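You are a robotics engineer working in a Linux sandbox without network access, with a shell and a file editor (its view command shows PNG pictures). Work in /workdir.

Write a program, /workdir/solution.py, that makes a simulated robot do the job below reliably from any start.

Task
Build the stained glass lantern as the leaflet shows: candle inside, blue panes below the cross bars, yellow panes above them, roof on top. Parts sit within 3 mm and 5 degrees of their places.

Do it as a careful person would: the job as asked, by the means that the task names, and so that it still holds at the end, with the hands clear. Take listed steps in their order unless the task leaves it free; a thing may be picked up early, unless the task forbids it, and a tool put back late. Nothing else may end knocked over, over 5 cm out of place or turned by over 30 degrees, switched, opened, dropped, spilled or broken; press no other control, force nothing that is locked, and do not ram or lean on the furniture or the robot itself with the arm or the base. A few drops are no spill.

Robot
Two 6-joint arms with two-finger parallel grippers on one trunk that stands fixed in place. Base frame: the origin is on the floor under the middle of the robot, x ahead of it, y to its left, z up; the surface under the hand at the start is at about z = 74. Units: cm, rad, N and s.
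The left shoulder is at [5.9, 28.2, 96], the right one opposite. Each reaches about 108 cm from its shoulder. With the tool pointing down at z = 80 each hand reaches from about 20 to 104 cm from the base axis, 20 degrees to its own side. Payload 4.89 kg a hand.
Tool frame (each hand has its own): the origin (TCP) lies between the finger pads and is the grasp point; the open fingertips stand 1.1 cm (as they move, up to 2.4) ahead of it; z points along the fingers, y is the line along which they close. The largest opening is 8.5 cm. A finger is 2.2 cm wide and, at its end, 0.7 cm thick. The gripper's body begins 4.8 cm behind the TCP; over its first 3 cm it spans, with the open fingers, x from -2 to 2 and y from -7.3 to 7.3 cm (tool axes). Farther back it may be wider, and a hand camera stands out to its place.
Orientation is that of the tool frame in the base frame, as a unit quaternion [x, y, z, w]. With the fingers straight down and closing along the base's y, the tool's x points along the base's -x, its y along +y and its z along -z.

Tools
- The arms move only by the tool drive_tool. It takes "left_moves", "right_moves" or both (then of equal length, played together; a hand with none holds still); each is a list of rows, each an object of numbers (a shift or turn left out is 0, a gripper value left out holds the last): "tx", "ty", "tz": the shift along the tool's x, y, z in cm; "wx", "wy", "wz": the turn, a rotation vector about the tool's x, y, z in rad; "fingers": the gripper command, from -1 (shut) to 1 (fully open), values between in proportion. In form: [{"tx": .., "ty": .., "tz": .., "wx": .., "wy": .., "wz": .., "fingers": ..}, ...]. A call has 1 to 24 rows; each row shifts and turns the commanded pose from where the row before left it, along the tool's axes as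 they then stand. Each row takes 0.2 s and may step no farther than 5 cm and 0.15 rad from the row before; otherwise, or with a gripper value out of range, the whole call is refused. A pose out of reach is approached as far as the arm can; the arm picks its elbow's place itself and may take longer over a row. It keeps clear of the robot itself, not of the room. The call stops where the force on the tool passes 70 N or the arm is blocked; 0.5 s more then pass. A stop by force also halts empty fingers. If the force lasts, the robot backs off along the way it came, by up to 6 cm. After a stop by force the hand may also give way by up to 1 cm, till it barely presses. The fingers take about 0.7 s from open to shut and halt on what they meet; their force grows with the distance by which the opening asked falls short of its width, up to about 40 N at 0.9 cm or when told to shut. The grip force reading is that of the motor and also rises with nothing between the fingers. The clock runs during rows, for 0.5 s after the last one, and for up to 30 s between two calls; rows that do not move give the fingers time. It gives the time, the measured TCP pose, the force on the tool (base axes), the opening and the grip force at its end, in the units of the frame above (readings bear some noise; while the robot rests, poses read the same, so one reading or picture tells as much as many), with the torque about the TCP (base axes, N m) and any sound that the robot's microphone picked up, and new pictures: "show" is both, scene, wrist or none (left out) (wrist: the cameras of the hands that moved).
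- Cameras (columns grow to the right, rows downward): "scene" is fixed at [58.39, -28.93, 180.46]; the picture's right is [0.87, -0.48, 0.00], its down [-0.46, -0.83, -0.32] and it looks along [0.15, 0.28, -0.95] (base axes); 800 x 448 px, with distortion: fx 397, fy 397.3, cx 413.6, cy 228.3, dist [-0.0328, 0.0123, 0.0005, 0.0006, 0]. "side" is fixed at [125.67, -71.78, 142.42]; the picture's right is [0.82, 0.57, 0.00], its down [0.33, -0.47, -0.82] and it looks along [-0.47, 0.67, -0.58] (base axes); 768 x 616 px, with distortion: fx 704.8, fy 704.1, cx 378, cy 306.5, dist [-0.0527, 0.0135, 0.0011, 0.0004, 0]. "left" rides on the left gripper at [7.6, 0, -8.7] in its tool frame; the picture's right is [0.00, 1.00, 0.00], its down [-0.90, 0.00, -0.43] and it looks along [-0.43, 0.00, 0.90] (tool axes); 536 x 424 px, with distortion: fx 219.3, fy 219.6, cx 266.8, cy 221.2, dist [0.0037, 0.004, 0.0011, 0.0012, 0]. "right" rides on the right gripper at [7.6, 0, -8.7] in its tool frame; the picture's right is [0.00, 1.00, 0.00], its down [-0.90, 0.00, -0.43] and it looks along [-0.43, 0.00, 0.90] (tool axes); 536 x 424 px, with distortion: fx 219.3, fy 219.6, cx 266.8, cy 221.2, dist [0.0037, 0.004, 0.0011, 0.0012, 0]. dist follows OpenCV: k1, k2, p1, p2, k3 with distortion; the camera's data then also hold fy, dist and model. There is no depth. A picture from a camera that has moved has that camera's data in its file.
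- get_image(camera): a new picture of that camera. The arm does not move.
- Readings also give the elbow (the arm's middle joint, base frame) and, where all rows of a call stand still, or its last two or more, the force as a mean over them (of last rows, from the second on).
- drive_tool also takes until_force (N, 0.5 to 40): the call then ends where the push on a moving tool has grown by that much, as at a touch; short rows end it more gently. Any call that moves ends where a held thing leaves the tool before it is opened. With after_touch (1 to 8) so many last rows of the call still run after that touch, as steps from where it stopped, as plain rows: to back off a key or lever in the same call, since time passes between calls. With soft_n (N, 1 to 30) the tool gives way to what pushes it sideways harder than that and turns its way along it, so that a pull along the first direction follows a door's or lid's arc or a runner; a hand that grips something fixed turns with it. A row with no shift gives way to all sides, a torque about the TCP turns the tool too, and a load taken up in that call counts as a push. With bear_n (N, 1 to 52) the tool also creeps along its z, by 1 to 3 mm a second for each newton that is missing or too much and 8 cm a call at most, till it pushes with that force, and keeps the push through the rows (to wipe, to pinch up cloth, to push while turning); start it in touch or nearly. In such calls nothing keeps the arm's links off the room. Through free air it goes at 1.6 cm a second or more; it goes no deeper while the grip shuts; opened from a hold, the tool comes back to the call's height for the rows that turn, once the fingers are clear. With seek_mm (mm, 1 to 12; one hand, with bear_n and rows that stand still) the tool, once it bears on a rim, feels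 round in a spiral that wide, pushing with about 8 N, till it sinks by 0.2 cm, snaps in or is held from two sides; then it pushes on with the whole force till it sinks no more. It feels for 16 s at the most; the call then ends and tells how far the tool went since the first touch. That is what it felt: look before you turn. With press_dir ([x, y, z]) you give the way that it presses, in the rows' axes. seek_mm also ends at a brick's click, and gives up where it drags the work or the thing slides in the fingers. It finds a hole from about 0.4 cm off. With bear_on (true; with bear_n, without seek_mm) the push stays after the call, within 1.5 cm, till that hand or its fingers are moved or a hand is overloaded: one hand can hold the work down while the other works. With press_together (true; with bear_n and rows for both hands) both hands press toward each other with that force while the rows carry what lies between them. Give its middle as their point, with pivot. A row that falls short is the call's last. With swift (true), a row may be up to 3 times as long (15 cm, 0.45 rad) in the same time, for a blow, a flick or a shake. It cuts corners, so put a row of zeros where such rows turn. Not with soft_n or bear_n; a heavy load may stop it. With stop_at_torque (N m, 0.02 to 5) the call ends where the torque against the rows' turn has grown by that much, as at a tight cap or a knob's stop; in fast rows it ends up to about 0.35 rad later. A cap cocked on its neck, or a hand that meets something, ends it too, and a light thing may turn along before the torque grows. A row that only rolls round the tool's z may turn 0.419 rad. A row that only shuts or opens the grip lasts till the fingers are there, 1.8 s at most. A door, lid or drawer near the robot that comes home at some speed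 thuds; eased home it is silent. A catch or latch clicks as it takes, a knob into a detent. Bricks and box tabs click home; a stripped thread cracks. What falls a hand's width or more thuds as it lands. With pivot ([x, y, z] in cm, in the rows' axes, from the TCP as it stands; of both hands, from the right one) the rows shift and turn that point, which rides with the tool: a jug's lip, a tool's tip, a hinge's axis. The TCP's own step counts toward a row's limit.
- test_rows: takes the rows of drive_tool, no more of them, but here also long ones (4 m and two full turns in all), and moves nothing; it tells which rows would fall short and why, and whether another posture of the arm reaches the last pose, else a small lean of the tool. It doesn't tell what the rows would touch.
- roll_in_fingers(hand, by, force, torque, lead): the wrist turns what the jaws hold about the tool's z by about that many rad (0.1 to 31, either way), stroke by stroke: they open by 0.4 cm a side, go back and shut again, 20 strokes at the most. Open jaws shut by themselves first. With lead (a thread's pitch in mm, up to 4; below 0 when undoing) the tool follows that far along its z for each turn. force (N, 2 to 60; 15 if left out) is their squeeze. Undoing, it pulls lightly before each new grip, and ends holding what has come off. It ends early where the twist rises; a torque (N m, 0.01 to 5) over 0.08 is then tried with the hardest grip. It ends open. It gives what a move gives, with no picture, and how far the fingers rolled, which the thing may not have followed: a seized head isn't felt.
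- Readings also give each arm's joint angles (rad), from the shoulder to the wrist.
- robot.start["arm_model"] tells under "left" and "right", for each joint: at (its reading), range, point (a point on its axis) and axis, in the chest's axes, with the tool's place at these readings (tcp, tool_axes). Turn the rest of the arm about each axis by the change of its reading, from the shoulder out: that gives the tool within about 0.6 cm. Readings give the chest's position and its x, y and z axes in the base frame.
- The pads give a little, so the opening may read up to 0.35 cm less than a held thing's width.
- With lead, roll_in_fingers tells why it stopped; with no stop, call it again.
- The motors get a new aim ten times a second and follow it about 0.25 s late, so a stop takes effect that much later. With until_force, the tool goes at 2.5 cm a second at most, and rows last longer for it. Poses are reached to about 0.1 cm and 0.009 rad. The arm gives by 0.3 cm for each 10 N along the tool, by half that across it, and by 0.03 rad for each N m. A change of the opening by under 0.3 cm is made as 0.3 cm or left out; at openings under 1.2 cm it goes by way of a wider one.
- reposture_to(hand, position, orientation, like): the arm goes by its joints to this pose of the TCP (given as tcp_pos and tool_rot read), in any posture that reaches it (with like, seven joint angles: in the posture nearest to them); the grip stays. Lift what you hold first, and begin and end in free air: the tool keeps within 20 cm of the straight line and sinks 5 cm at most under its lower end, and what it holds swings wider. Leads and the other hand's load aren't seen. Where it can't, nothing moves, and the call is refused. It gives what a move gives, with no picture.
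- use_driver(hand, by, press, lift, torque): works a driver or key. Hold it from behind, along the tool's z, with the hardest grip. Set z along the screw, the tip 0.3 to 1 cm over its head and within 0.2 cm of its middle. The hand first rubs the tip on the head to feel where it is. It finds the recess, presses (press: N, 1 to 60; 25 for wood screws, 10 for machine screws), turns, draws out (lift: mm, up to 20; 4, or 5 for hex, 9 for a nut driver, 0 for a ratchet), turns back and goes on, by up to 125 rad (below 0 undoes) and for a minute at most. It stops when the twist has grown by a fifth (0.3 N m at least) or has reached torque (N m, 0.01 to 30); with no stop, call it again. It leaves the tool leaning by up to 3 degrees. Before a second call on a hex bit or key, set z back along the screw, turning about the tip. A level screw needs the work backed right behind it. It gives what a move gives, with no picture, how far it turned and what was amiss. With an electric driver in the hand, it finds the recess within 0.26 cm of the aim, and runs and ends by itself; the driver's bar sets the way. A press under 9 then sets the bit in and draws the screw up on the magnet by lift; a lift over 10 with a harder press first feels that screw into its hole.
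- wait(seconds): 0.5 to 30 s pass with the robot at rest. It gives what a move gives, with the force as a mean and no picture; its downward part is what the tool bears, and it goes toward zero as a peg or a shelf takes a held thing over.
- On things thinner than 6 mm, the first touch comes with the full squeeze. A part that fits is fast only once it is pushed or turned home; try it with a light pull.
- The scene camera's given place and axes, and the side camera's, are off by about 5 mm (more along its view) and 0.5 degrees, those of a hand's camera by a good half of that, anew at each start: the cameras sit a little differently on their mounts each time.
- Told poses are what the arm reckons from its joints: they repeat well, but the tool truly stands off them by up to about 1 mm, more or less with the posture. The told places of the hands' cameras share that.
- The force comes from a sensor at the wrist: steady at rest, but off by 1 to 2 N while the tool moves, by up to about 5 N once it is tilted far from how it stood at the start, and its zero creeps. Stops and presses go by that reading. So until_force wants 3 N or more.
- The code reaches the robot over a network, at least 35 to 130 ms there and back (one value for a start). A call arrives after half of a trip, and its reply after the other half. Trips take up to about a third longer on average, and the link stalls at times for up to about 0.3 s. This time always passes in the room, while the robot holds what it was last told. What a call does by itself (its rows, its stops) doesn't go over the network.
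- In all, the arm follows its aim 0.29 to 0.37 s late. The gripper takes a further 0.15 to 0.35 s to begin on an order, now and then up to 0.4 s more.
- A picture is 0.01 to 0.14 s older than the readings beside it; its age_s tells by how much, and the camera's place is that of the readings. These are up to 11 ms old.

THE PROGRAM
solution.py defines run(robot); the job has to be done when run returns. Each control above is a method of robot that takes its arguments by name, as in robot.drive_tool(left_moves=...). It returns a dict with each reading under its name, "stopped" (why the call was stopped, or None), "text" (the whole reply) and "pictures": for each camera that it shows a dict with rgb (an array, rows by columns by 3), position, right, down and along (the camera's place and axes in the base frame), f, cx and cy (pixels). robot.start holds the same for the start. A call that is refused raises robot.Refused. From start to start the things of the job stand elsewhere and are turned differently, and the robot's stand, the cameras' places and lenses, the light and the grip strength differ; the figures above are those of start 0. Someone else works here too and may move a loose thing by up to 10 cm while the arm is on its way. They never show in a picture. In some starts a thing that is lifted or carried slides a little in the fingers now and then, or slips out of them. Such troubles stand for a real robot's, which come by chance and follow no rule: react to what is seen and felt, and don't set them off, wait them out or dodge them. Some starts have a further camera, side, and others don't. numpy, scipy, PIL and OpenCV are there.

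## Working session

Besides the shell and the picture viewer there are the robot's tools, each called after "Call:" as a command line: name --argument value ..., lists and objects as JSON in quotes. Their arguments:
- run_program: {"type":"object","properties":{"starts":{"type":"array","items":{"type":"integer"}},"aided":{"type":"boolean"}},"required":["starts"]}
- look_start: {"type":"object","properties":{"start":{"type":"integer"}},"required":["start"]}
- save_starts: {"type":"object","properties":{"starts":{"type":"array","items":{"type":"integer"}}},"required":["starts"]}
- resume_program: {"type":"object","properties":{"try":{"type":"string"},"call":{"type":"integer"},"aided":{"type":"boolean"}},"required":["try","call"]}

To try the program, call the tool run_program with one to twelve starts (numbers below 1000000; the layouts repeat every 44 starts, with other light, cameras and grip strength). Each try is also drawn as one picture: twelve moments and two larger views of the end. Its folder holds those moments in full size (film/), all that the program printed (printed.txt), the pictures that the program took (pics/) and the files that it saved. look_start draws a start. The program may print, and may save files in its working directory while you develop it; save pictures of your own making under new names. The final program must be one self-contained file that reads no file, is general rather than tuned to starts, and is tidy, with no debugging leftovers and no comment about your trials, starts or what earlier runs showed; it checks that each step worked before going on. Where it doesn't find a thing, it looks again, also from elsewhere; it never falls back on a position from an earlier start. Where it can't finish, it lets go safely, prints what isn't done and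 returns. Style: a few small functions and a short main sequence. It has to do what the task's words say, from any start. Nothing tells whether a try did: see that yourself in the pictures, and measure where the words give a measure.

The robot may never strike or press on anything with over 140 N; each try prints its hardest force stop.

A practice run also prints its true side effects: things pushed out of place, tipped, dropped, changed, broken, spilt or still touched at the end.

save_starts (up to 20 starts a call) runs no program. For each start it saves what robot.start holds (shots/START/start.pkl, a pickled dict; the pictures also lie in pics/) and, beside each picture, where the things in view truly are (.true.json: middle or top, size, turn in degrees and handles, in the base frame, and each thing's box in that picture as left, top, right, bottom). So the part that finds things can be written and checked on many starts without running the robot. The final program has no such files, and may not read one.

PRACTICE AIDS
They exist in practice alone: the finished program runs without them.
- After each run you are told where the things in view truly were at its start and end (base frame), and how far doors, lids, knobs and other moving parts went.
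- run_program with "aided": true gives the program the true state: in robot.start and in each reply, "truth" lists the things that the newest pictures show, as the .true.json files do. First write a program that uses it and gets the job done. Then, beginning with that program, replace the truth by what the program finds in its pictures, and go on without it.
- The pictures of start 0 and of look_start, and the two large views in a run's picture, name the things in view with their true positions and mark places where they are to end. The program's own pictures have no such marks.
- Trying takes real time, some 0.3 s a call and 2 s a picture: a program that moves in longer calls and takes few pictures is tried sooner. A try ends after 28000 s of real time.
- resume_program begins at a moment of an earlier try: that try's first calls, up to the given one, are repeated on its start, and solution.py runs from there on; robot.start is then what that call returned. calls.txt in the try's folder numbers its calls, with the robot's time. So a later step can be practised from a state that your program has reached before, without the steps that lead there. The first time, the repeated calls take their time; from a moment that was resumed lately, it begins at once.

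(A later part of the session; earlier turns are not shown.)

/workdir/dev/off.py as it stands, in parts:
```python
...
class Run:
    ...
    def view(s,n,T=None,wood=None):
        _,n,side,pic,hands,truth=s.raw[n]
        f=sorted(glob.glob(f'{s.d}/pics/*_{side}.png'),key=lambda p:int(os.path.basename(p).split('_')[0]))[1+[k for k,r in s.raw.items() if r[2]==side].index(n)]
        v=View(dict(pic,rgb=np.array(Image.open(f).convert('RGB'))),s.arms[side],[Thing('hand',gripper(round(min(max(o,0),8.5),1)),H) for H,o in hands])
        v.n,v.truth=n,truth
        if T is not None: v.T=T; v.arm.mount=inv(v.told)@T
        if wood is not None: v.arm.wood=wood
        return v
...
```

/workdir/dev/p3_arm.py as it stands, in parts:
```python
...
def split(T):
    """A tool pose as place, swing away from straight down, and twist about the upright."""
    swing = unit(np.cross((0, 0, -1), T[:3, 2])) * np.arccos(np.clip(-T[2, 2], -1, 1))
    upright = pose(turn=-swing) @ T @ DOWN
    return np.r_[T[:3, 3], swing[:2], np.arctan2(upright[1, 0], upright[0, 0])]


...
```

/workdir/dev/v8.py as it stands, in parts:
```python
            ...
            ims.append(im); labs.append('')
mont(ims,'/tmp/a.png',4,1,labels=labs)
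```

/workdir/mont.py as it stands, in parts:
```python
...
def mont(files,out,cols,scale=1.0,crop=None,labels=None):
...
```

```bash
cd /workdir/runs; for s in 0 1 2 3 5 7 8 12 13 15; do echo "== $s"; grep -n "SETBACK" 010_start$s/out.txt | cut -c1-150 | head -8; done; grep -v "best_fit\|settle miss\|  grip" 010_start1/out.txt | sed -n '/install blue/,$p' | cut -c1-210 | head -90
```

```text
== 0
340:371 670s c48 SETBACK the blue pane does not go in
353:392 714s c51 SETBACK the foot is not where it was
395:496 866s c63 SETBACK the foot is not to be found
469:598 1000s c73 SETBACK the foot is not to be found
524:675 1099s c81 SETBACK the foot is not to be found
== 1
298:311 553s c43 SETBACK the blue pane does not go in
381:401 728s c54 SETBACK the foot is not where it was
431:503 870s c65 SETBACK the foot is not to be found
498:605 1008s c76 SETBACK the foot is not to be found
576:706 1146s c88 SETBACK the foot is not to be found
656:807 1283s c100 SETBACK the foot is not to be found
== 2
250:279 495s c38 SETBACK the foot is not where it was
285:380 632s c48 SETBACK the foot is not to be found
342:469 749s c56 SETBACK the foot is not to be found
421:569 878s c67 SETBACK the foot is not to be found
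500:669 1010s c77 SETBACK the foot is not to be found
== 3
92:107 173s c17 SETBACK the post slipped out of the right hand
140:178 289s c29 SETBACK no hand can take a post
141:178 289s c29 SETBACK no hand can take a post
142:178 289s c29 SETBACK no hand can take a post
143:178 289s c29 SETBACK no hand can take a post
144:178 289s c29 SETBACK no hand can take a post
== 5
213:256 484s c38 SETBACK the foot is not where it was
233:340 600s c46 SETBACK the foot is not to be found
248:412 691s c53 SETBACK the foot is not to be found
281:484 779s c61 SETBACK the foot is not to be found
326:556 867s c68 SETBACK the foot is not to be found
== 7
289:318 601s c42 SETBACK the foot is not where it was
324:410 728s c50 SETBACK the foot is not to be found
370:503 855s c59 SETBACK the foot is not to be found
445:604 995s c69 SETBACK the foot is not to be found
524:704 1137s c78 SETBACK the foot is not to be found
== 8
286:317 566s c43 SETBACK the foot is not where it was
456:511 890s c64 SETBACK the cross bar does not go in
458:512 894s c66 SETBACK there is no room to put the cross bar down
459:512 894s c69 SETBACK there is no room to put the cross bar down
460:512 894s c71 SETBACK there is no room to put the cross bar down
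461:512 894s c73 SETBACK there is no room to put the cross bar down
== 12
256:309 596s c45 SETBACK the right hand cannot take the blue pane
261:316 607s c46 SETBACK the left hand cannot take the blue pane
262:317 610s c46 SETBACK no hand can take a blue pane
263:317 610s c47 SETBACK no hand can take a blue pane
264:317 610s c47 SETBACK no hand can take a blue pane
== 13
258:298 544s c43 SETBACK the foot is not where it was
296:404 694s c54 SETBACK the foot is not to be found
350:504 828s c65 SETBACK the foot is not to be found
425:604 961s c76 SETBACK the foot is not to be found
501:702 1097s c87 SETBACK the foot is not to be found
== 15
175:186 299s c21 SETBACK the post does not go in
296:334 601s c56 SETBACK no hand can take a blue pane
297:334 601s c61 SETBACK no hand can take a blue pane
298:334 601s c67 SETBACK no hand can take a blue pane
299:334 601s c72 SETBACK no hand can take a blue pane
300:334 601s c78 SETBACK no hand can take a blue pane
159 278s c27 install blue pane [79.72 12.48 77.3 ] to [ 0.  -3.8  3.2]
163 284s c27   locate blue pane r 0.55 0.69 at [79.54 12.87 77.3 ] moved [0.393 0.182 0.   ] 0.009 
165 287s c27    drive r [79.49 12.76 81.08] miss [-0.053  0.072 -0.009] F [ 0.3 -0.1  0.2] w 1.8 
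170 300s c28    drive l [78.49 -1.52 87.95] miss [-0.248 -0.031 -0.181] F [ 0.2 -2.3  0.6] w 8.52 
172 300s c28   locate foot r 0.26 0.29 at [ 81.64 -11.79  75.6 ] moved [-0.098 -0.025 -0.   ] 0.004 [ERR [-0.055 -0.094  0.   ]]
173 300s c29   side s 0.57 [ 0.08  -0.072  0.146]
173 300s c30   measure blue pane s 0.54 [ 0.489  0.008 -0.123] [-0.006]  [ERR [-0.044 -0.06   0.   ]]
176 310s c30    drive r [ 85.48 -12.02  87.63] miss [ 0.003 -0.14   0.056] F [ 0.1  0.5 -0.2] w 0.28 
177 313s c30    drive r [ 85.53 -11.98  83.68] miss [ 0.053 -0.1    0.975] F [0.3 0.1 0.9] w 0.28 STOP
177 313s c30   lowered blue pane left 0.08 of 12.60 [0 0] 4 [0.3 0.1 0.9]
180 318s c30   side s 0.56 [ 0.032 -0.082  0.117]
180 318s c30   seated blue pane s 0.63 at0 0.48 h -0.1 
181 323s c31    drive l [54.83 30.56 99.78] miss [-0.292  0.073 -0.22 ] F [ 0.3 -0.3 -0.5] w 8.52 
182 326s c31    drive r [ 55.03 -38.78  99.9 ] miss [ 0.073 -0.341 -0.1  ] F [ 0.3 -0.2 -0.2] w 1.28 
182 326s c31  restage blue pane [84.92 12.46 77.3 ] by right to [76.96  4.06 74.6 ] [1.57]
183 330s c31    drive r [70.93 -3.86 89.99] miss [-0.081 -0.189 -0.073] F [-0.6  0.4  0.1] w 1.28 
184 332s c31    drive r [84.76 11.72 84.1 ] miss [-0.16  -0.127 -0.04 ] F [-0.1  0.1  0.3] w 1.28 
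186 333s c31   locate blue pane r 0.62 0.76 at [84.76 12.44 77.3 ] moved [-0.013  0.166  0.   ] -0.004 [ERR [-0.044 -0.056  0.   ]]
188 336s c31    drive r [84.75 11.87 80.9 ] miss [-0.002  0.036  0.03 ] F [0.  0.3 0.6] w 1.8 
193 346s c32    drive r [76.95  3.53 80.94] miss [-0.007  0.034  0.429] F [0.1 0.1 1.5] w 0.28 STOP
195 348s c32 install blue pane [76.96  4.06 77.3 ] to [-3.8  0.   3.2]
200 358s c32   locate blue pane r 0.56 0.76 at [76.88  4.2  77.3 ] moved [ 0.139  0.08  -0.   ] -0.012 [ERR [-0.023 -0.    -0.   ]]
202 362s c32    drive r [76.95  4.2  80.37] miss [ 0.073  0.    -0.03 ] F [ 0.1 -0.3  0.1] w 1.8 
207 374s c34    drive l [78.57 -2.53 88.19] miss [-0.244 -0.068  0.059] F [ 0.6 -1.4  0.3] w 8.52 
209 375s c34   locate foot r 0.19 0.22 at [ 81.59 -11.74  75.6 ] moved [ 0.016  0.066 -0.   ] 0.009 [ERR [-0.108 -0.036  0.   ]]
210 375s c34   side s 0.51 [ 0.164 -0.092  0.081]
210 375s c35   measure blue pane s 0.50 [ 0.117 -0.017  0.282] [0.008] [ERR [-0.129 -0.013  0.118]] [ERR [-0.098 -0.009  0.   ]]
212 383s c35    drive r [ 81.29 -15.46  87.16] miss [ 0.032  0.02  -0.062] F [ 0.4 -0.2 -0.3] w 0.28 
213 386s c35    drive r [ 81.32 -15.42  83.32] miss [0.062 0.06  0.967] F [-0.4  0.1  0.9] w 0.28 STOP
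213 386s c35   lowered blue pane left 0.07 of 12.60 [0 0] 4 [-0.4  0.1  0.9]
216 390s c36   side s 0.55 [ 0.08  -0.072  0.087]
216 390s c36   seated blue pane s 0.49 at0 0.36 h -0.1 [ERR [-0.047 -0.082  0.   ]]
217 395s c36    drive l [54.77 30.46 99.78] miss [-0.352 -0.027 -0.22 ] F [ 0.9  0.  -0.1] w 8.52 
218 398s c36  restage blue pane [79.76 21.68 77.3 ] by left to [76.96  4.06 74.6 ] [1.57]
220 404s c36    drive l [79.56 21.65 83.96] miss [-0.197 -0.027  0.06 ] F [ 0.2  0.2 -0.1] w 1.8 
221 404s c36   locate blue pane r 0.58 0.71 at [79.67 21.77 77.3 ] moved [0.096 0.091 0.   ] 0.001 [ERR [0.067 0.073 0.   ]]
223 408s c36    drive l [79.63 21.82 80.38] miss [-0.037  0.047 -0.02 ] F [0.3 0.4 0.2] w 1.8 
228 417s c37    drive l [76.93  4.12 80.36] miss [-0.027  0.004  0.39 ] F [0.4 0.3 0.3] w 0.28 STOP
231 424s c37 install blue pane [76.96  4.06 77.3 ] to [3.8 0.  3.2]
235 432s c37   locate blue pane r 0.55 0.73 at [76.91  4.   77.3 ] moved [-0.064  0.049  0.   ] -0.012 [ERR [ 0.008 -0.003  0.   ]]
237 436s c37    drive r [76.89  4.   80.39] miss [-0.018  0.003 -0.01 ] F [0.5 0.2 0.6] w 1.8 
245 452s c38   locate foot r 0.15 0.15 at [ 81.58 -12.17  75.6 ] moved [-0.46  -0.033 -0.   ] -0.100 [ERR [-0.119 -0.47   0.   ]]
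246 452s c39   side s 0.33 [ 0.147  0.032 -0.164]
246 452s c39   measure blue pane s 0.46 [ 0.292 -0.014 -0.124] [-0.005] [ERR [-0.346  0.065  0.092]] [ERR [-0.184 -0.414  0.   ]]
248 456s c39    drive r [82.64 -8.46 95.63] miss [ 0.05 -0.02  8.28] F [0.  0.6 0. ] w 0.28 STOP
248 456s c39   lowered blue pane left 12.75 of 12.60 [0 0] 4 [0.  0.6 0. ]
249 458s c39    drive r [82.62 -8.44 95.63] miss [0.03 0.   9.77] F [ 0.5 -0.2  0.4] w 0.28 STOP
249 458s c39   lowered blue pane left 12.75 of 12.60 [0 0] 8 [ 0.5 -0.2  0.4]
252 462s c39    drive r [82.64 -8.44 95.63] miss [0.05 0.   8.28] F [-0.4  0.3  0.3] w 0.28 STOP
252 462s c39   lowered blue pane left 12.75 of 12.60 [0 0] 4 [-0.4  0.3  0.3]
253 464s c39    drive r [82.64 -8.39 95.61] miss [0.05 0.05 9.75] F [-0.2  0.   0.2] w 0.28 STOP
253 464s c39   lowered blue pane left 12.73 of 12.60 [0 0] 8 [-0.2  0.   0.2]
256 468s c39    drive r [82.64 -8.19 95.61] miss [0.01 0.06 8.76] F [ 0.5 -0.1  0.6] w 0.28 STOP
256 468s c39   lowered blue pane left 12.73 of 12.60 [0.2 0] 4 [ 0.5 -0.1  0.6]
257 469s c39    drive r [82.69 -8.18 95.63] miss [0.06 0.07 9.77] F [0.  0.  1.4] w 0.28 STOP
257 469s c39   lowered blue pane left 12.75 of 12.60 [0.2 0] 8 [0.  0.  1.4]
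260 471s c39   locate foot r 0.17 0.17 at [ 81.85 -12.25  75.6 ] moved [-0.065 -0.357  0.   ] -0.032 [ERR [ 0.152 -0.55   0.   ]]
261 471s c40   side s 0.37 [ 0.053  0.052 -0.24 ]
261 471s c40   measure blue pane s 0.58 [-0.27  -0.004  0.02 ] [-0.006] [ERR [-0.044  0.004  0.072]] [ERR [ 0.221 -0.575  0.   ]]
263 478s c40    drive r [82.95 -8.51 88.42] miss [0.08 0.07 1.54] F [-0.2 -0.5  0.9] w 0.28 STOP
263 478s c40   lowered blue pane left 5.51 of 12.60 [0 0] 4 [-0.2 -0.5  0.9]
264 480s c40    drive r [82.99 -8.49 88.4 ] miss [0.12 0.09 6.39] F [0.  0.3 0.4] w 0.28 STOP
264 480s c40   lowered blue pane left 5.49 of 12.60 [0 0] 8 [0.  0.3 0.4]
265 481s c40    drive r [82.99 -8.47 88.27] miss [0.12 0.11 6.26] F [ 0.1 -0.3  0.2] w 0.28 STOP
265 481s c40   lowered blue pane left 5.36 of 12.60 [0 0] 16 [ 0.1 -0.3  0.2]
268 490s c40    drive r [82.9  -8.72 88.28] miss [0.08 0.05 1.4 ] F [ 0.4 -0.4  0.7] w 0.28 STOP
268 490s c40   lowered blue pane left 5.37 of 12.60 [-0.2 0] 4 [ 0.4 -0.4  0.7]
269 492s c40    drive r [82.93 -8.72 88.28] miss [0.11 0.05 6.27] F [ 0.2 -0.6  1.6] w 0.28 STOP
269 492s c40   lowered blue pane left 5.37 of 12.60 [-0.2 0] 8 [ 0.2 -0.6  1.6]
270 493s c40    drive r [82.9  -8.75 88.16] miss [0.08 0.02 6.15] F [0.1 0.2 0.6] w 0.28 STOP
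270 493s c40   lowered blue pane left 5.25 of 12.60 [-0.2 0] 16 [0.1 0.2 0.6]
274 504s c40    drive r [82.72 -8.48 88.18] miss [0.04 0.05 1.3 ] F [0.1 0.2 0.7] w 0.28 STOP
274 504s c40   lowered blue pane left 5.27 of 12.60 [0 0.2] 4 [0.1 0.2 0.7]
275 505s c40    drive r [82.72 -8.49 88.17] miss [0.04 0.04 6.16] F [ 0.1 -0.4  1. ] w 0.28 STOP
275 505s c40   lowered blue pane left 5.26 of 12.60 [0 0.2] 8 [ 0.1 -0.4  1. ]
276 506s c40    drive r [82.7  -8.57 88.02] miss [ 0.02 -0.04  6.01] F [ 0.  -0.3 -0.8] w 0.28 STOP
276 506s c40   lowered blue pane left 5.11 of 12.60 [0 0.2] 16 [ 0.  -0.3 -0.8]
279 510s c40   locate foot r 0.17 0.17 at [ 81.59 -12.2   75.6 ] moved [-0.004  0.337 -0.   ] 0.079 [ERR [-0.108 -0.499  0.   ]]
280 510s c41   side s 0.37 [-0.222 -0.033 -0.414]
280 510s c41   measure blue pane s 0.59 [-0.009  0.004 -0.252] [-0.111] [ERR [ 0.006 -0.034  0.24 ]] [ERR [-0.126 -0.439  0.   ]]
282 514s c41    drive r [82.31 -8.4  95.51] miss [ 0.01 -0.01  8.4 ] F [ 0.2 -0.8  0.5] w 0.28 STOP
282 514s c41   lowered blue pane left 12.86 of 12.60 [0 0] 4 [ 0.2 -0.8  0.5]
283 516s c41    drive r [82.32 -8.41 95.49] miss [ 0.02 -0.02  9.37] F [ 0.  -0.3  0. ] w 0.28 STOP
283 516s c41   lowered blue pane left 12.84 of 12.60 [0 0] 8 [ 0.  -0.3  0. ]
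286 520s c41    drive r [82.5  -8.41 95.54] miss [0.   0.01 8.43] F [-0.1 -0.4  0.3] w 0.28 STOP
286 520s c41   lowered blue pane left 12.89 of 12.60 [0 -0.2] 4 [-0.1 -0.4  0.3]
287 521s c41    drive r [82.57 -8.42 95.53] miss [0.07 0.   9.41] F [ 0.4 -0.3  0.4] w 0.28 STOP
287 521s c41   lowered blue pane left 12.88 of 12.60 [0 -0.2] 8 [ 0.4 -0.3  0.4]
291 526s c41    drive r [82.12 -8.15 95.43] miss [-0.01  0.01  8.32] F [ 0.1 -0.7  0.4] w 0.28 STOP
291 526s c41   lowered blue pane left 12.78 of 12.60 [0.2 0.2] 4 [ 0.1 -0.7  0.4]
```

```bash
cd /workdir/runs; F='best_fit\|settle miss\|  grip'; echo == 3; grep -v "$F" 010_start3/out.txt | sed -n '/^9[0-9] /,$p' | cut -c1-230 | head -24; grep -v "$F" 010_start3/out.txt | tail -32 | head -14| cut -c1-200; echo == 12;  grep -v "$F" 010_start12/out.txt | sed -n '/install blue/,$p' | cut -c1-200 | head -60
```

```text
== 3
90 145s c14   side s 0.50 [-0.01   0.048 -0.045]
90 145s c15   seated post s 0.52 at0 0.51 h 3.8 [ERR [ 0.03   0.096 -0.   ]]
91 150s c15    drive l [55.05 25.98 99.78] miss [-0.081  0.097 -0.22 ] F [-0.2 -0.3 -0.2] w 8.53 
91 150s c15 install post [ 71.09 -48.99  82.1 ] to [-3.8 -3.8  0.8]
94 153s c15   locate post r 0.19 0.26 at [ 71.17 -49.46  82.1 ] moved [ 0.073 -0.47  -0.   ] -0.191 [ERR [0.068 0.043 0.   ]]
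96 154s c15   locate post r 0.19 0.30 at [ 71.04 -49.45  82.1 ] moved [-0.124 -0.014 -0.   ] -0.004 [ERR [-0.056  0.052  0.   ]]
98 159s c15    drive r [ 71.   -49.44  87.85] miss [-0.044  0.008 -0.05 ] F [ 0.2 -0.7  1.4] w 3.2 
102 166s c16    drive r [ 75.62 -20.29  91.75] miss [-0.084 -0.002 -0.21 ] F [ 0.4 -0.2  0. ] w 1.29 
104 171s c16    drive r [ 75.63 -20.27  91.72] miss [-0.074  0.018 -0.24 ] F [ 0.4 -0.5  0. ] w 1.22 
105 171s c16   locate foot r 0.20 0.23 at [ 78.56 -15.61  75.6 ] moved [0.053 0.032 0.   ] 0.004 [ERR [ 0.055  0.188 -0.   ]]
106 171s c16   side s 0.52 [-0.005  0.085 -0.118]
106 171s c17   measure post s 0.35 [ 0.088  0.001 -0.183] [0.071]  [ERR [ 0.058  0.179 -0.   ]]
107 173s c17    drive r [ 75.77 -20.27  90.82] miss [ 0.028 -0.019  0.04 ] F [ 0.3 -0.6  1.4] w 0.0 STOP stopped in row 3 (right hand): the held thing left the tool; the commanded pose is now the measured one
107 173s c17 SETBACK the post slipped out of the right hand
117 188s c17    drive l [ 85.92  13.78 102.55] miss [-0.08 -0.22  0.05] F [-0.7  0.6 -0.3] w 8.53 
130 200s c21 sweep post [0.342 0.342 0.325] [[ 74.88 -24.13  75.3 ]]
131 206s c21 install post [ 78.06 -42.15  82.1 ] to [-3.8 -3.8  0.8]
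134 209s c21   locate post r 0.19 0.21 at [ 78.75 -40.82  82.1 ] moved [0.7  1.33 0.  ] 0.006 [ERR [-0.446  0.383  0.   ]]
136 210s c22   locate post r 0.17 0.16 at [ 79.31 -40.51  82.1 ] moved [0.564 0.297 0.   ] -0.002 [ERR [0.115 0.686 0.   ]]
138 211s c22   locate post r 0.19 0.21 at [ 79.23 -40.54  82.1 ] moved [-0.089 -0.027 -0.   ] -0.005 [ERR [0.025 0.658 0.   ]]
140 216s c22    drive r [ 79.22 -40.54  87.82] miss [-0.005  0.002 -0.08 ] F [-0.3 -0.3  1.3] w 3.2 
145 227s c22    drive l [73.8  -4.41 84.35] miss [-0.175 -0.228  0.017] F [-2.6  2.2 -0.3] w 8.53 
147 228s c22   locate foot r 0.33 0.39 at [ 78.56 -15.59  75.6 ] moved [0.013 0.026 0.   ] 0.001 [ERR [ 0.064  0.108 -0.   ]]
148 228s c22   side s 0.51 [-0.013  0.072 -0.114]
163 256s c24    drive r [ 78.67 -48.15  87.89] miss [ 0.058 -0.042 -0.01 ] F [0.4 0.  1.2] w 3.2 
170 272s c27   locate foot r 0.28 0.35 at [ 78.54 -15.64  75.6 ] moved [-0.032 -0.027 -0.   ] 0.002 [ERR [ 0.039  0.063 -0.   ]]
171 272s c27   side s 0.49 [-0.052  0.021  0.037]
171 272s c28   measure post s 0.63 [-0.102  0.005  0.002] [-0.001] [ERR [ 0.042  0.124 -0.052]] [ERR [ 0.061  0.054 -0.   ]]
173 278s c28    drive r [ 81.29 -10.99  88.06] miss [-0.011  0.051  0.878] F [-0.7  0.1  1.8] w 1.39 STOP
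173 278s c28   lowered post left -0.02 of 2.40 [0 0] 4 [-0.7  0.1  1.8]
176 282s c28   side s 0.54 [0.013 0.019 0.021]
176 282s c29   seated post s 0.61 at0 0.60 h -0.5 [ERR [ 0.015  0.069 -0.   ]]
178 289s c29 SETBACK no hand can take a post
178 289s c29 SETBACK no hand can take a post
178 289s c29 SETBACK no hand can take a post
178 289s c29 SETBACK no hand can take a post
178 289s c29 SETBACK no hand can take a post
178 289s c29 Traceback (most recent call last):
== 12
186 350s c31 install blue pane [80.62 10.66 77.3 ] to [ 0.  -3.8  3.2]
190 358s c31   locate blue pane r 0.56 0.77 at [80.61 10.55 77.3 ] moved [-0.014 -0.11  -0.   ] -0.003 
192 361s c31    drive r [80.5  10.54 81.07] miss [ 0.073 -0.011 -0.019] F [ 0.1 -0.2  0. ] w 1.79 
200 377s c33   locate foot r 0.23 0.26 at [78.15 -6.   75.6 ] moved [-0.    -0.002 -0.   ] -0.001 [ERR [-0.053 -0.104 -0.   ]]
201 377s c33   side s 0.57 [ 0.04  -0.061  0.135]
201 377s c34   measure blue pane s 0.52 [ 0.097 -0.014 -0.027] [-0.001]  [ERR [-0.025 -0.08  -0.   ]]
205 388s c34    drive r [79.15 -9.52 88.14] miss [-0.057  0.105 -0.001] F [ 0.  -0.3 -0.5] w 0.29 
206 392s c34    drive r [79.21 -9.54 83.71] miss [0.003 0.085 0.935] F [-0.5  0.2  1.4] w 0.29 STOP
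206 392s c34   lowered blue pane left 0.03 of 12.60 [0 0] 4 [-0.5  0.2  1.4]
209 396s c35   side s 0.58 [ 0.009 -0.056  0.131]
209 396s c35   seated blue pane s 0.47 at0 0.33 h -0.2 
211 403s c35  restage blue pane [89.92 18.36 77.3 ] by left to [82.12 10.66 74.6 ] [0.]
214 409s c35   locate blue pane r 0.55 0.64 at [89.95 18.38 77.3 ] moved [ 0.024 -0.023 -0.   ] -0.002 [ERR [ 0.046 -0.017  0.   ]]
216 413s c35    drive l [89.94 18.43 80.38] miss [-0.006  0.047 -0.02 ] F [-0.1  0.   0.9] w 1.85 
221 423s c36    drive l [82.18 10.7  80.91] miss [0.017 0.04  0.93 ] F [0.1 0.1 1.6] w 0.29 STOP
222 425s c36    drive l [82.18 10.7  80.91] miss [0.017 0.04  0.93 ] F [0.2 0.1 1. ] w 0.29 STOP
223 426s c36    drive l [82.18 10.69 80.91] miss [0.017 0.03  0.93 ] F [ 0.2 -0.1  1.2] w 0.29 STOP
226 431s c36    drive l [60.08 36.48 99.77] miss [-0.044  0.159 -0.23 ] F [ 0.3 -0.5  0.3] w 1.27 
226 431s c36 install blue pane [82.12 10.66 77.3 ] to [3.8 0.  3.2]
227 435s c36    drive r [70.02  3.83 89.64] miss [-0.263  0.096  0.051] F [-0.4 -0.4 -0.1] w 1.27 
228 436s c36    drive r [81.61 10.82 84.11] miss [-0.331  0.16   0.094] F [ 0.2  0.3 -0.2] w 1.27 
230 438s c37   locate blue pane r 0.56 0.76 at [82.17 10.56 77.3 ] moved [ 0.046 -0.102 -0.   ] -0.007 [ERR [-0.03  -0.142 -0.   ]]
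232 441s c37    drive r [82.04 10.58 81.04] miss [ 0.053  0.02  -0.049] F [-0.8 -0.3 -0.5] w 1.79 
240 458s c37   locate foot r 0.17 0.19 at [78.16 -5.89 75.6 ] moved [0.015 0.094 0.   ] 0.006 [ERR [-0.036  0.014 -0.   ]]
241 458s c38   side s 0.67 [ 0.109 -0.006  0.037]
241 458s c38   measure blue pane s 0.61 [-0.184 -0.011  0.001] [-0.002] [ERR [ 0.058 -0.212  0.06 ]] [ERR [-0.015  0.017 -0.   ]]
244 467s c38    drive r [81.78 -4.54 87.68] miss [ 0.018 -0.012  0.042] F [ 0.2  0.2 -0.9] w 0.29 
245 470s c38    drive r [81.79 -4.56 83.71] miss [ 0.028 -0.032  0.941] F [ 0.5 -1.1  0.2] w 0.29 STOP
245 470s c38   lowered blue pane left 0.04 of 12.60 [0 0] 4 [ 0.5 -1.1  0.2]
248 475s c39   side s 0.67 [ 0.024 -0.017 -0.002]
248 475s c39   seated blue pane s 0.66 at0 0.55 h 0.1 [ERR [-0.057 -0.051 -0.   ]]
249 480s c39    drive l [60.3  36.56 99.89] miss [ 0.176  0.239 -0.11 ] F [ 0.6 -0.6  0.1] w 8.52 
250 483s c39  restage blue pane [84.68 27.53 77.3 ] by left to [80.62 10.66 74.6 ] [0.]
253 489s c39   locate blue pane r 0.57 0.75 at [84.72 27.57 77.3 ] moved [ 0.033 -0.044 -0.   ] -0.003 [ERR [0.023 0.067 0.   ]]
255 493s c39    drive l [84.76 27.61 80.37] miss [ 0.037  0.043 -0.03 ] F [ 0.2 -0.1  0.6] w 1.79 
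260 505s c40    drive l [80.67 10.7  80.37] miss [0.011 0.04  0.41 ] F [ 0.3 -0.2  1.8] w 0.29 STOP
263 510s c40    drive l [60.04 36.39 99.75] miss [-0.084  0.069 -0.25 ] F [ 0.2 -0.3  0.4] w 1.27 
263 510s c40 install blue pane [80.62 10.66 77.3 ] to [-3.8  0.   3.2]
267 516s c41   locate blue pane r 0.21 0.21 at [80.27  9.15 77.3 ] moved [-0.35 -1.51 -0.  ] 0.006 
268 517s c41    drive r [80.45  9.13 83.99] miss [ 0.177 -0.023  0.09 ] F [ 0.1 -0.6 -0.3] w 1.79 
269 517s c41   locate blue pane r 0.22 0.25 at [80.42  8.71 77.3 ] moved [ 0.146 -0.445 -0.   ] -0.123 
271 521s c41    drive r [80.34  8.73 80.42] miss [-0.081  0.021  0.02 ] F [-0.2  0.4  0.3] w 1.79 
279 536s c42   locate foot r 0.16 0.18 at [78.2  -5.98 75.6 ] moved [-0.011 -0.094 -0.   ] 0.026 [ERR [ 0.    -0.076 -0.   ]]
280 536s c43   side s 0.52 [ 0.251 -0.269  0.194]
280 536s c43   measure blue pane s 0.18 [1.13 0.01 1.  ] [0.251]  [ERR [-0.073 -0.115 -0.   ]]
282 544s c43    drive r [74.61 -7.49 88.24] miss [ 0.02  -0.019  0.053] F [ 0.4  0.4 -0.2] w 0.0 
283 548s c43    drive r [74.58 -7.56 83.36] miss [-0.01  -0.089  0.042] F [ 0.   0.  -0.5] w 0.0 
283 548s c43   lowered blue pane left -0.86 of 12.60 [0 0] 4 [ 0.   0.  -0.5]
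286 553s c44   side s 0.56 [ 0.175 -0.221  0.268]
286 553s c44   seated blue pane s 0.42 at0 0.07 h 1.4 
287 557s c44    drive l [60.03 36.47 99.83] miss [-0.094  0.149 -0.17 ] F [ 0.6 -0.3  0.1] w 8.52 
288 560s c44  restage blue pane [89.88 27.56 77.3 ] by left to [80.62 10.66 74.6 ] [0.]
291 565s c44   locate blue pane r 0.58 0.73 at [89.98 27.57 77.3 ] moved [ 0.009 -0.098 -0.   ] -0.006 [ERR [0.077 0.068 0.   ]]
293 570s c44    drive l [89.95 27.54 80.42] miss [-0.027 -0.028  0.02 ] F [0.4 0.2 1. ] w 1.79 
298 580s c45    drive l [80.53 10.64 81.26] miss [-0.04 -0.02  1.25] F [ 0.3 -0.5  1.5] w 0.29 STOP
299 581s c45    drive l [80.54 10.63 81.25] miss [-0.03 -0.03  1.24] F [ 0.3 -0.4  1.4] w 0.29 STOP
300 582s c45    drive l [80.54 10.61 81.25] miss [-0.03 -0.05  1.24] F [ 0.5 -0.2  1.6] w 0.29 STOP
303 588s c45 install blue pane [80.62 10.66 77.3 ] to [0.  3.8 3.2]
307 594s c45   locate blue pane r 0.12 0.17 at [80.7  12.17 77.3 ] moved [0.08 1.51 0.  ] -0.220 
308 596s c45    drive r [80.55 12.07 83.82] miss [ 0.025 -0.141 -0.196] F [-0.3 -0.9 -0.4] w 1.79 
```

View /workdir/runs/010_start3/film.png

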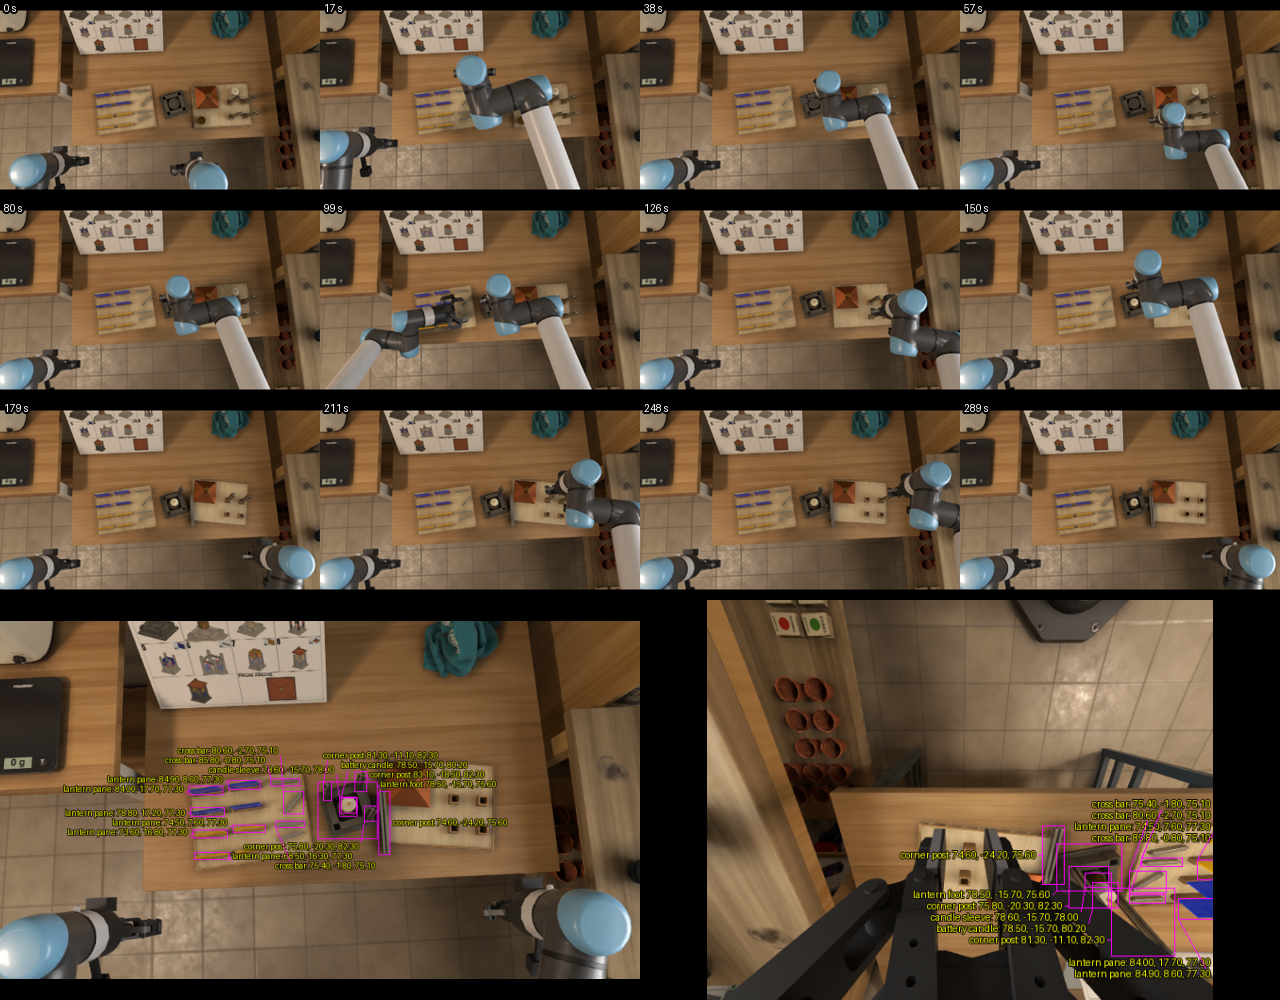

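```bash
cd /workdir/dev; grep -v best_fit ../runs/010_start3/out.txt | sed -n '/^94 /,/^107 /p' | cut -c1-200; sed -n '96,108p' ../runs/010_start3/calls.txt | cut -c1-300; cat > vv.py <<'E'
"""view raw views: run:n,n"""
from off import *
ims=[];labs=[]
for a in sys.argv[1:]:
    run,ns=a.split(':'); r=Run(run.replace('_','_start'))
    for n in ns.split(','):
        v=r.view(int(n)); ims.append(np.clip(v.rgb*1.15,0,255).astype(np.uint8)); labs.append(f'{run} {n} {v.arm.side}')
mont(ims,'/tmp/a.png',min(3,len(ims)),1.2,labels=labs)
E
python vv.py 010_3:94,96,105,106,134,138
```

```text
94 153s c15   locate post r 0.19 0.26 at [ 71.17 -49.46  82.1 ] moved [ 0.073 -0.47  -0.   ] -0.191 [ERR [0.068 0.043 0.   ]]
96 154s c15   locate post r 0.19 0.30 at [ 71.04 -49.45  82.1 ] moved [-0.124 -0.014 -0.   ] -0.004 [ERR [-0.056  0.052  0.   ]]
97 156s c15    settle miss [-0.054  0.018 -0.02 ] 0
98 159s c15    drive r [ 71.   -49.44  87.85] miss [-0.044  0.008 -0.05 ] F [ 0.2 -0.7  1.4] w 3.2 
99 160s c15    grip right 0 -> 1.5 F [-0.3  1.8  2.4]
102 166s c16    drive r [ 75.62 -20.29  91.75] miss [-0.084 -0.002 -0.21 ] F [ 0.4 -0.2  0. ] w 1.29 
104 171s c16    drive r [ 75.63 -20.27  91.72] miss [-0.074  0.018 -0.24 ] F [ 0.4 -0.5  0. ] w 1.22 
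105 171s c16   locate foot r 0.20 0.23 at [ 78.56 -15.61  75.6 ] moved [0.053 0.032 0.   ] 0.004 [ERR [ 0.055  0.188 -0.   ]]
106 171s c16   side s 0.52 [-0.005  0.085 -0.118]
106 171s c17   measure post s 0.35 [ 0.088  0.001 -0.183] [0.071]  [ERR [ 0.058  0.179 -0.   ]]
107 173s c17    drive r [ 75.77 -20.27  90.82] miss [ 0.028 -0.019  0.04 ] F [ 0.3 -0.6  1.4] w 0.0 STOP stopped in row 3 (right hand): the held thing left the tool; the commanded pose is now the meas
96 154.4 s get_image
97 155.8 s drive_tool
98 159.1 s drive_tool
99 160.4 s drive_tool
100 162.1 s drive_tool
101 164.1 s drive_tool
102 166.0 s drive_tool
103 170.0 s drive_tool
104 170.9 s drive_tool
105 170.9 s get_image
106 171.1 s get_image
107 173.2 s drive_tool
108 177.1 s drive_tool
```

View /tmp/a.png

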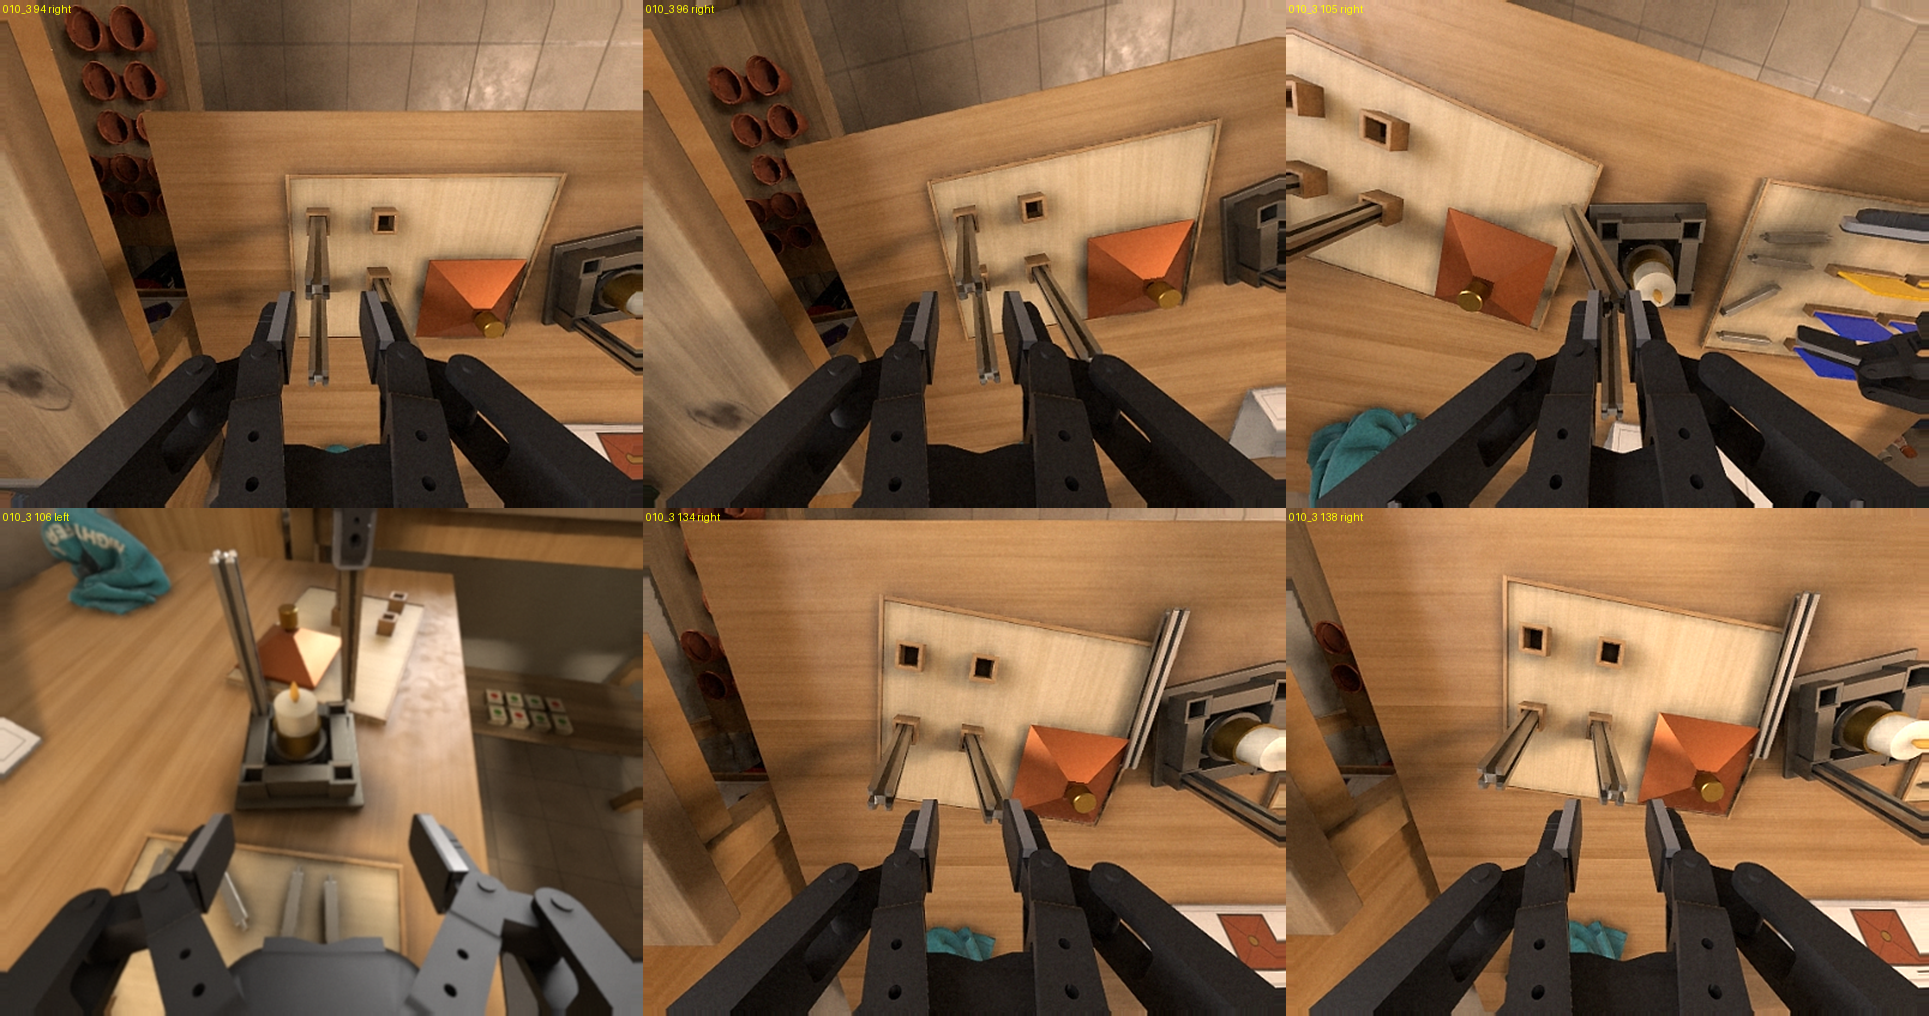

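```bash
cd /workdir/dev; F='best_fit\|settle miss\|  grip'; grep -v "$F" ../runs/010_start8/out.txt | sed -n '/install blue/,$p' | cut -c1-190 | grep -v "drive" | head -60; python vv.py 010_12:230,253,267,269,291,307
```

```text
199 344s c31 install blue pane [84.61 -2.43 77.3 ] to [3.8 0.  3.2]
203 350s c31   locate blue pane r 0.54 0.68 at [84.63 -2.39 77.3 ] moved [ 0.038 -0.027 -0.   ] -0.006 
212 367s c32   locate foot r 0.24 0.28 at [ 85.62 -26.2   75.6 ] moved [0.041 0.064 0.   ] 0.002 [ERR [ 0.018 -0.003  0.   ]]
213 367s c33   side s 0.66 [-0.163 -0.09   0.117]
213 367s c33   measure blue pane s 0.59 [ 0.093 -0.004 -0.102] [-0.006]  [ERR [ 0.01  -0.002  0.   ]]
216 378s c33   lowered blue pane left 0.08 of 12.60 [0 0] 4 [0.4 0.2 0. ]
219 382s c34   side s 0.65 [-0.178 -0.098  0.124]
219 382s c34   seated blue pane s 0.62 at0 0.62 h 0.0 
221 391s c35  restage blue pane [84.62  6.77 77.3 ] by right to [82.01 -7.1  74.6 ] [1.57]
224 398s c35   locate blue pane r 0.55 0.61 at [84.67  6.73 77.3 ] moved [-0.039 -0.046 -0.   ] 0.001 [ERR [0.068 0.031 0.   ]]
233 415s c35 install blue pane [82.01 -7.1  77.3 ] to [ 0.  -3.8  3.2]
236 417s c36   locate blue pane r 0.52 0.74 at [82.08 -7.09 77.3 ] moved [ 0.019 -0.073  0.   ] -0.004 [ERR [0.078 0.015 0.   ]]
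245 435s c37   locate foot r 0.21 0.23 at [ 85.55 -26.21  75.6 ] moved [-0.056 -0.013 -0.   ] -0.012 [ERR [-0.046 -0.014  0.   ]]
246 435s c37   side s 0.67 [-0.218 -0.054  0.109]
246 435s c38   measure blue pane s 0.60 [ 0.114  0.008 -0.049] [0.01] [ERR [-0.005 -0.012  0.019]] [ERR [-0.013 -0.061  0.   ]]
249 446s c38   lowered blue pane left 0.05 of 12.60 [0 0] 4 [0.  0.5 0.5]
252 451s c38   side s 0.69 [-0.137 -0.093  0.143]
252 451s c38   seated blue pane s 0.59 at0 0.50 h 0.1 [ERR [-0.051 -0.061 -0.   ]]
254 459s c38  restage blue pane [89.81 -2.44 77.3 ] by right to [86.51 -7.1  74.6 ] [1.57]
258 467s c39   locate blue pane r 0.52 0.67 at [89.86 -2.36 77.3 ] moved [ 0.081 -0.053 -0.   ] -0.003 [ERR [0.058 0.142 0.   ]]
266 484s c39 install blue pane [86.51 -7.1  77.3 ] to [0.  3.8 3.2]
269 486s c39   locate blue pane r 0.58 0.74 at [86.68 -7.11 77.3 ] moved [-0.008 -0.179 -0.   ] -0.014 [ERR [ 0.084  0.088 -0.   ]]
278 502s c40   locate foot r 0.17 0.15 at [ 85.7  -26.64  75.6 ] moved [ 0.117 -0.378  0.   ] -0.098 [ERR [ 0.1  -0.44  0.  ]]
279 502s c40   side s 0.41 [-0.286  0.111 -0.362]
279 502s c41   measure blue pane s 0.42 [ 0.124  0.014 -0.079] [-0.] [ERR [ 0.027 -0.061  0.107]] [ERR [ 0.032 -0.445  0.   ]]
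281 507s c41   lowered blue pane left 12.68 of 12.60 [0 0] 4 [ 0.6 -0.3  0.3]
282 508s c41   lowered blue pane left 12.68 of 12.60 [0 0] 8 [0.5 0.1 1.2]
285 512s c41   lowered blue pane left 12.68 of 12.60 [0 0] 4 [0.9 0.  0.3]
286 514s c41   lowered blue pane left 12.67 of 12.60 [0 0] 8 [0.6 0.3 1.6]
291 521s c41   lowered blue pane left 12.68 of 12.60 [0.2 0] 4 [ 0.3 -0.1  1.1]
292 523s c41   lowered blue pane left 12.68 of 12.60 [0.2 0] 8 [ 0.2 -0.2  1.5]
295 525s c41   locate foot r 0.17 0.19 at [ 86.27 -27.2   75.6 ] moved [ 0.688 -0.496  0.   ] -0.076 [ERR [ 0.67 -1.    0.  ]]
296 525s c42   side s 0.32 [-0.023 -0.073 -0.027]
296 525s c42   measure blue pane s 0.56 [-0.004  0.008 -0.019] [-0.002] [ERR [-0.017 -0.098  0.067]] [ERR [ 0.63 -1.06  0.  ]]
301 536s c42   lowered blue pane left 5.49 of 12.60 [0 0] 4 [ 0.6 -0.1  0.3]
302 537s c42   lowered blue pane left 5.47 of 12.60 [0 0] 8 [ 0.5 -0.2  0.5]
303 539s c42   lowered blue pane left 5.46 of 12.60 [0 0] 16 [ 0.5 -0.2  1.2]
306 548s c42   lowered blue pane left 5.47 of 12.60 [-0.2 0] 4 [0.6 0.1 0.2]
307 549s c42   lowered blue pane left 5.46 of 12.60 [-0.2 0] 8 [ 0.3 -0.2  0.9]
308 551s c42   lowered blue pane left 5.42 of 12.60 [-0.2 0] 16 [ 0.3 -0.2  2.2]
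311 560s c42   lowered blue pane left 5.44 of 12.60 [0 0.2] 4 [0.  0.4 0.2]
312 561s c42   lowered blue pane left 5.43 of 12.60 [0 0.2] 8 [ 0.9 -0.1  0.4]
313 563s c42   lowered blue pane left 5.43 of 12.60 [0 0.2] 16 [ 0.5 -0.2  1.6]
316 566s c42   locate foot r 0.18 0.22 at [ 86.87 -27.14  75.6 ] moved [0.609 0.224 0.   ] 0.126 [ERR [ 1.27 -0.94  0.  ]]
317 566s c43   side s 0.29 [-0.485  0.071 -0.351]
317 566s c43 SETBACK the foot is not where it was
346 608s c46 sweep foot [0.127 0.044 0.032] []
348 612s c46   locate foot r 0.20 0.22 at [ 85.5  -27.43  75.6 ] moved [-1.35 -0.36 -0.  ] 0.060 [ERR [-0.1  -1.23  0.  ]]
350 615s c46   locate foot r 0.18 0.20 at [ 86.95 -26.19  75.6 ] moved [1.47 1.23 0.  ] 0.002 [ERR [1.35 0.01 0.  ]]
353 619s c47   locate foot r 0.15 0.17 at [ 85.54 -26.19  75.6 ] moved [-1.41  0.02 -0.  ] -0.024 [ERR [-0.056  0.009  0.   ]]
356 625s c48  restage blue pane [ 86.51 -19.1   76.7 ] by right to [ 74.51 -19.1   74.  ] [0.]
360 633s c50   locate blue pane r 0.61 0.74 at [ 86.64 -18.96  76.7 ] moved [ 0.13   0.144 -0.   ] 0.003 [ERR [ 0.036  0.04  -0.   ]]
369 651s c51 install blue pane [ 74.51 -19.1   76.7 ] to [0.  3.8 3.2]
373 657s c51   locate blue pane r 0.16 0.18 at [ 74.65 -19.87  76.7 ] moved [ 0.14  -0.769  0.   ] -0.145 
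375 658s c51   locate blue pane r 0.22 0.25 at [ 74.66 -19.28  76.7 ] moved [-0.07   0.586 -0.   ] 0.203 
377 660s c51   locate blue pane r 0.16 0.15 at [ 74.8  -19.95  76.7 ] moved [ 0.098 -0.671  0.   ] -0.136 
386 676s c52   locate foot r 0.17 0.18 at [ 85.79 -26.74  75.6 ] moved [ 0.25  -0.546  0.   ] -0.101 [ERR [ 0.191 -0.539  0.   ]]
387 676s c53   side s 0.39 [-0.249  0.068 -0.407]
387 676s c53   measure blue pane s 0.19 [ 0.013 -0.001 -0.104] [0.007]  [ERR [ 0.222 -0.552  0.   ]]
393 691s c53   lowered blue pane left -0.90 of 12.60 [0 0] 4 [ 0.2 -0.4 -0.1]
```

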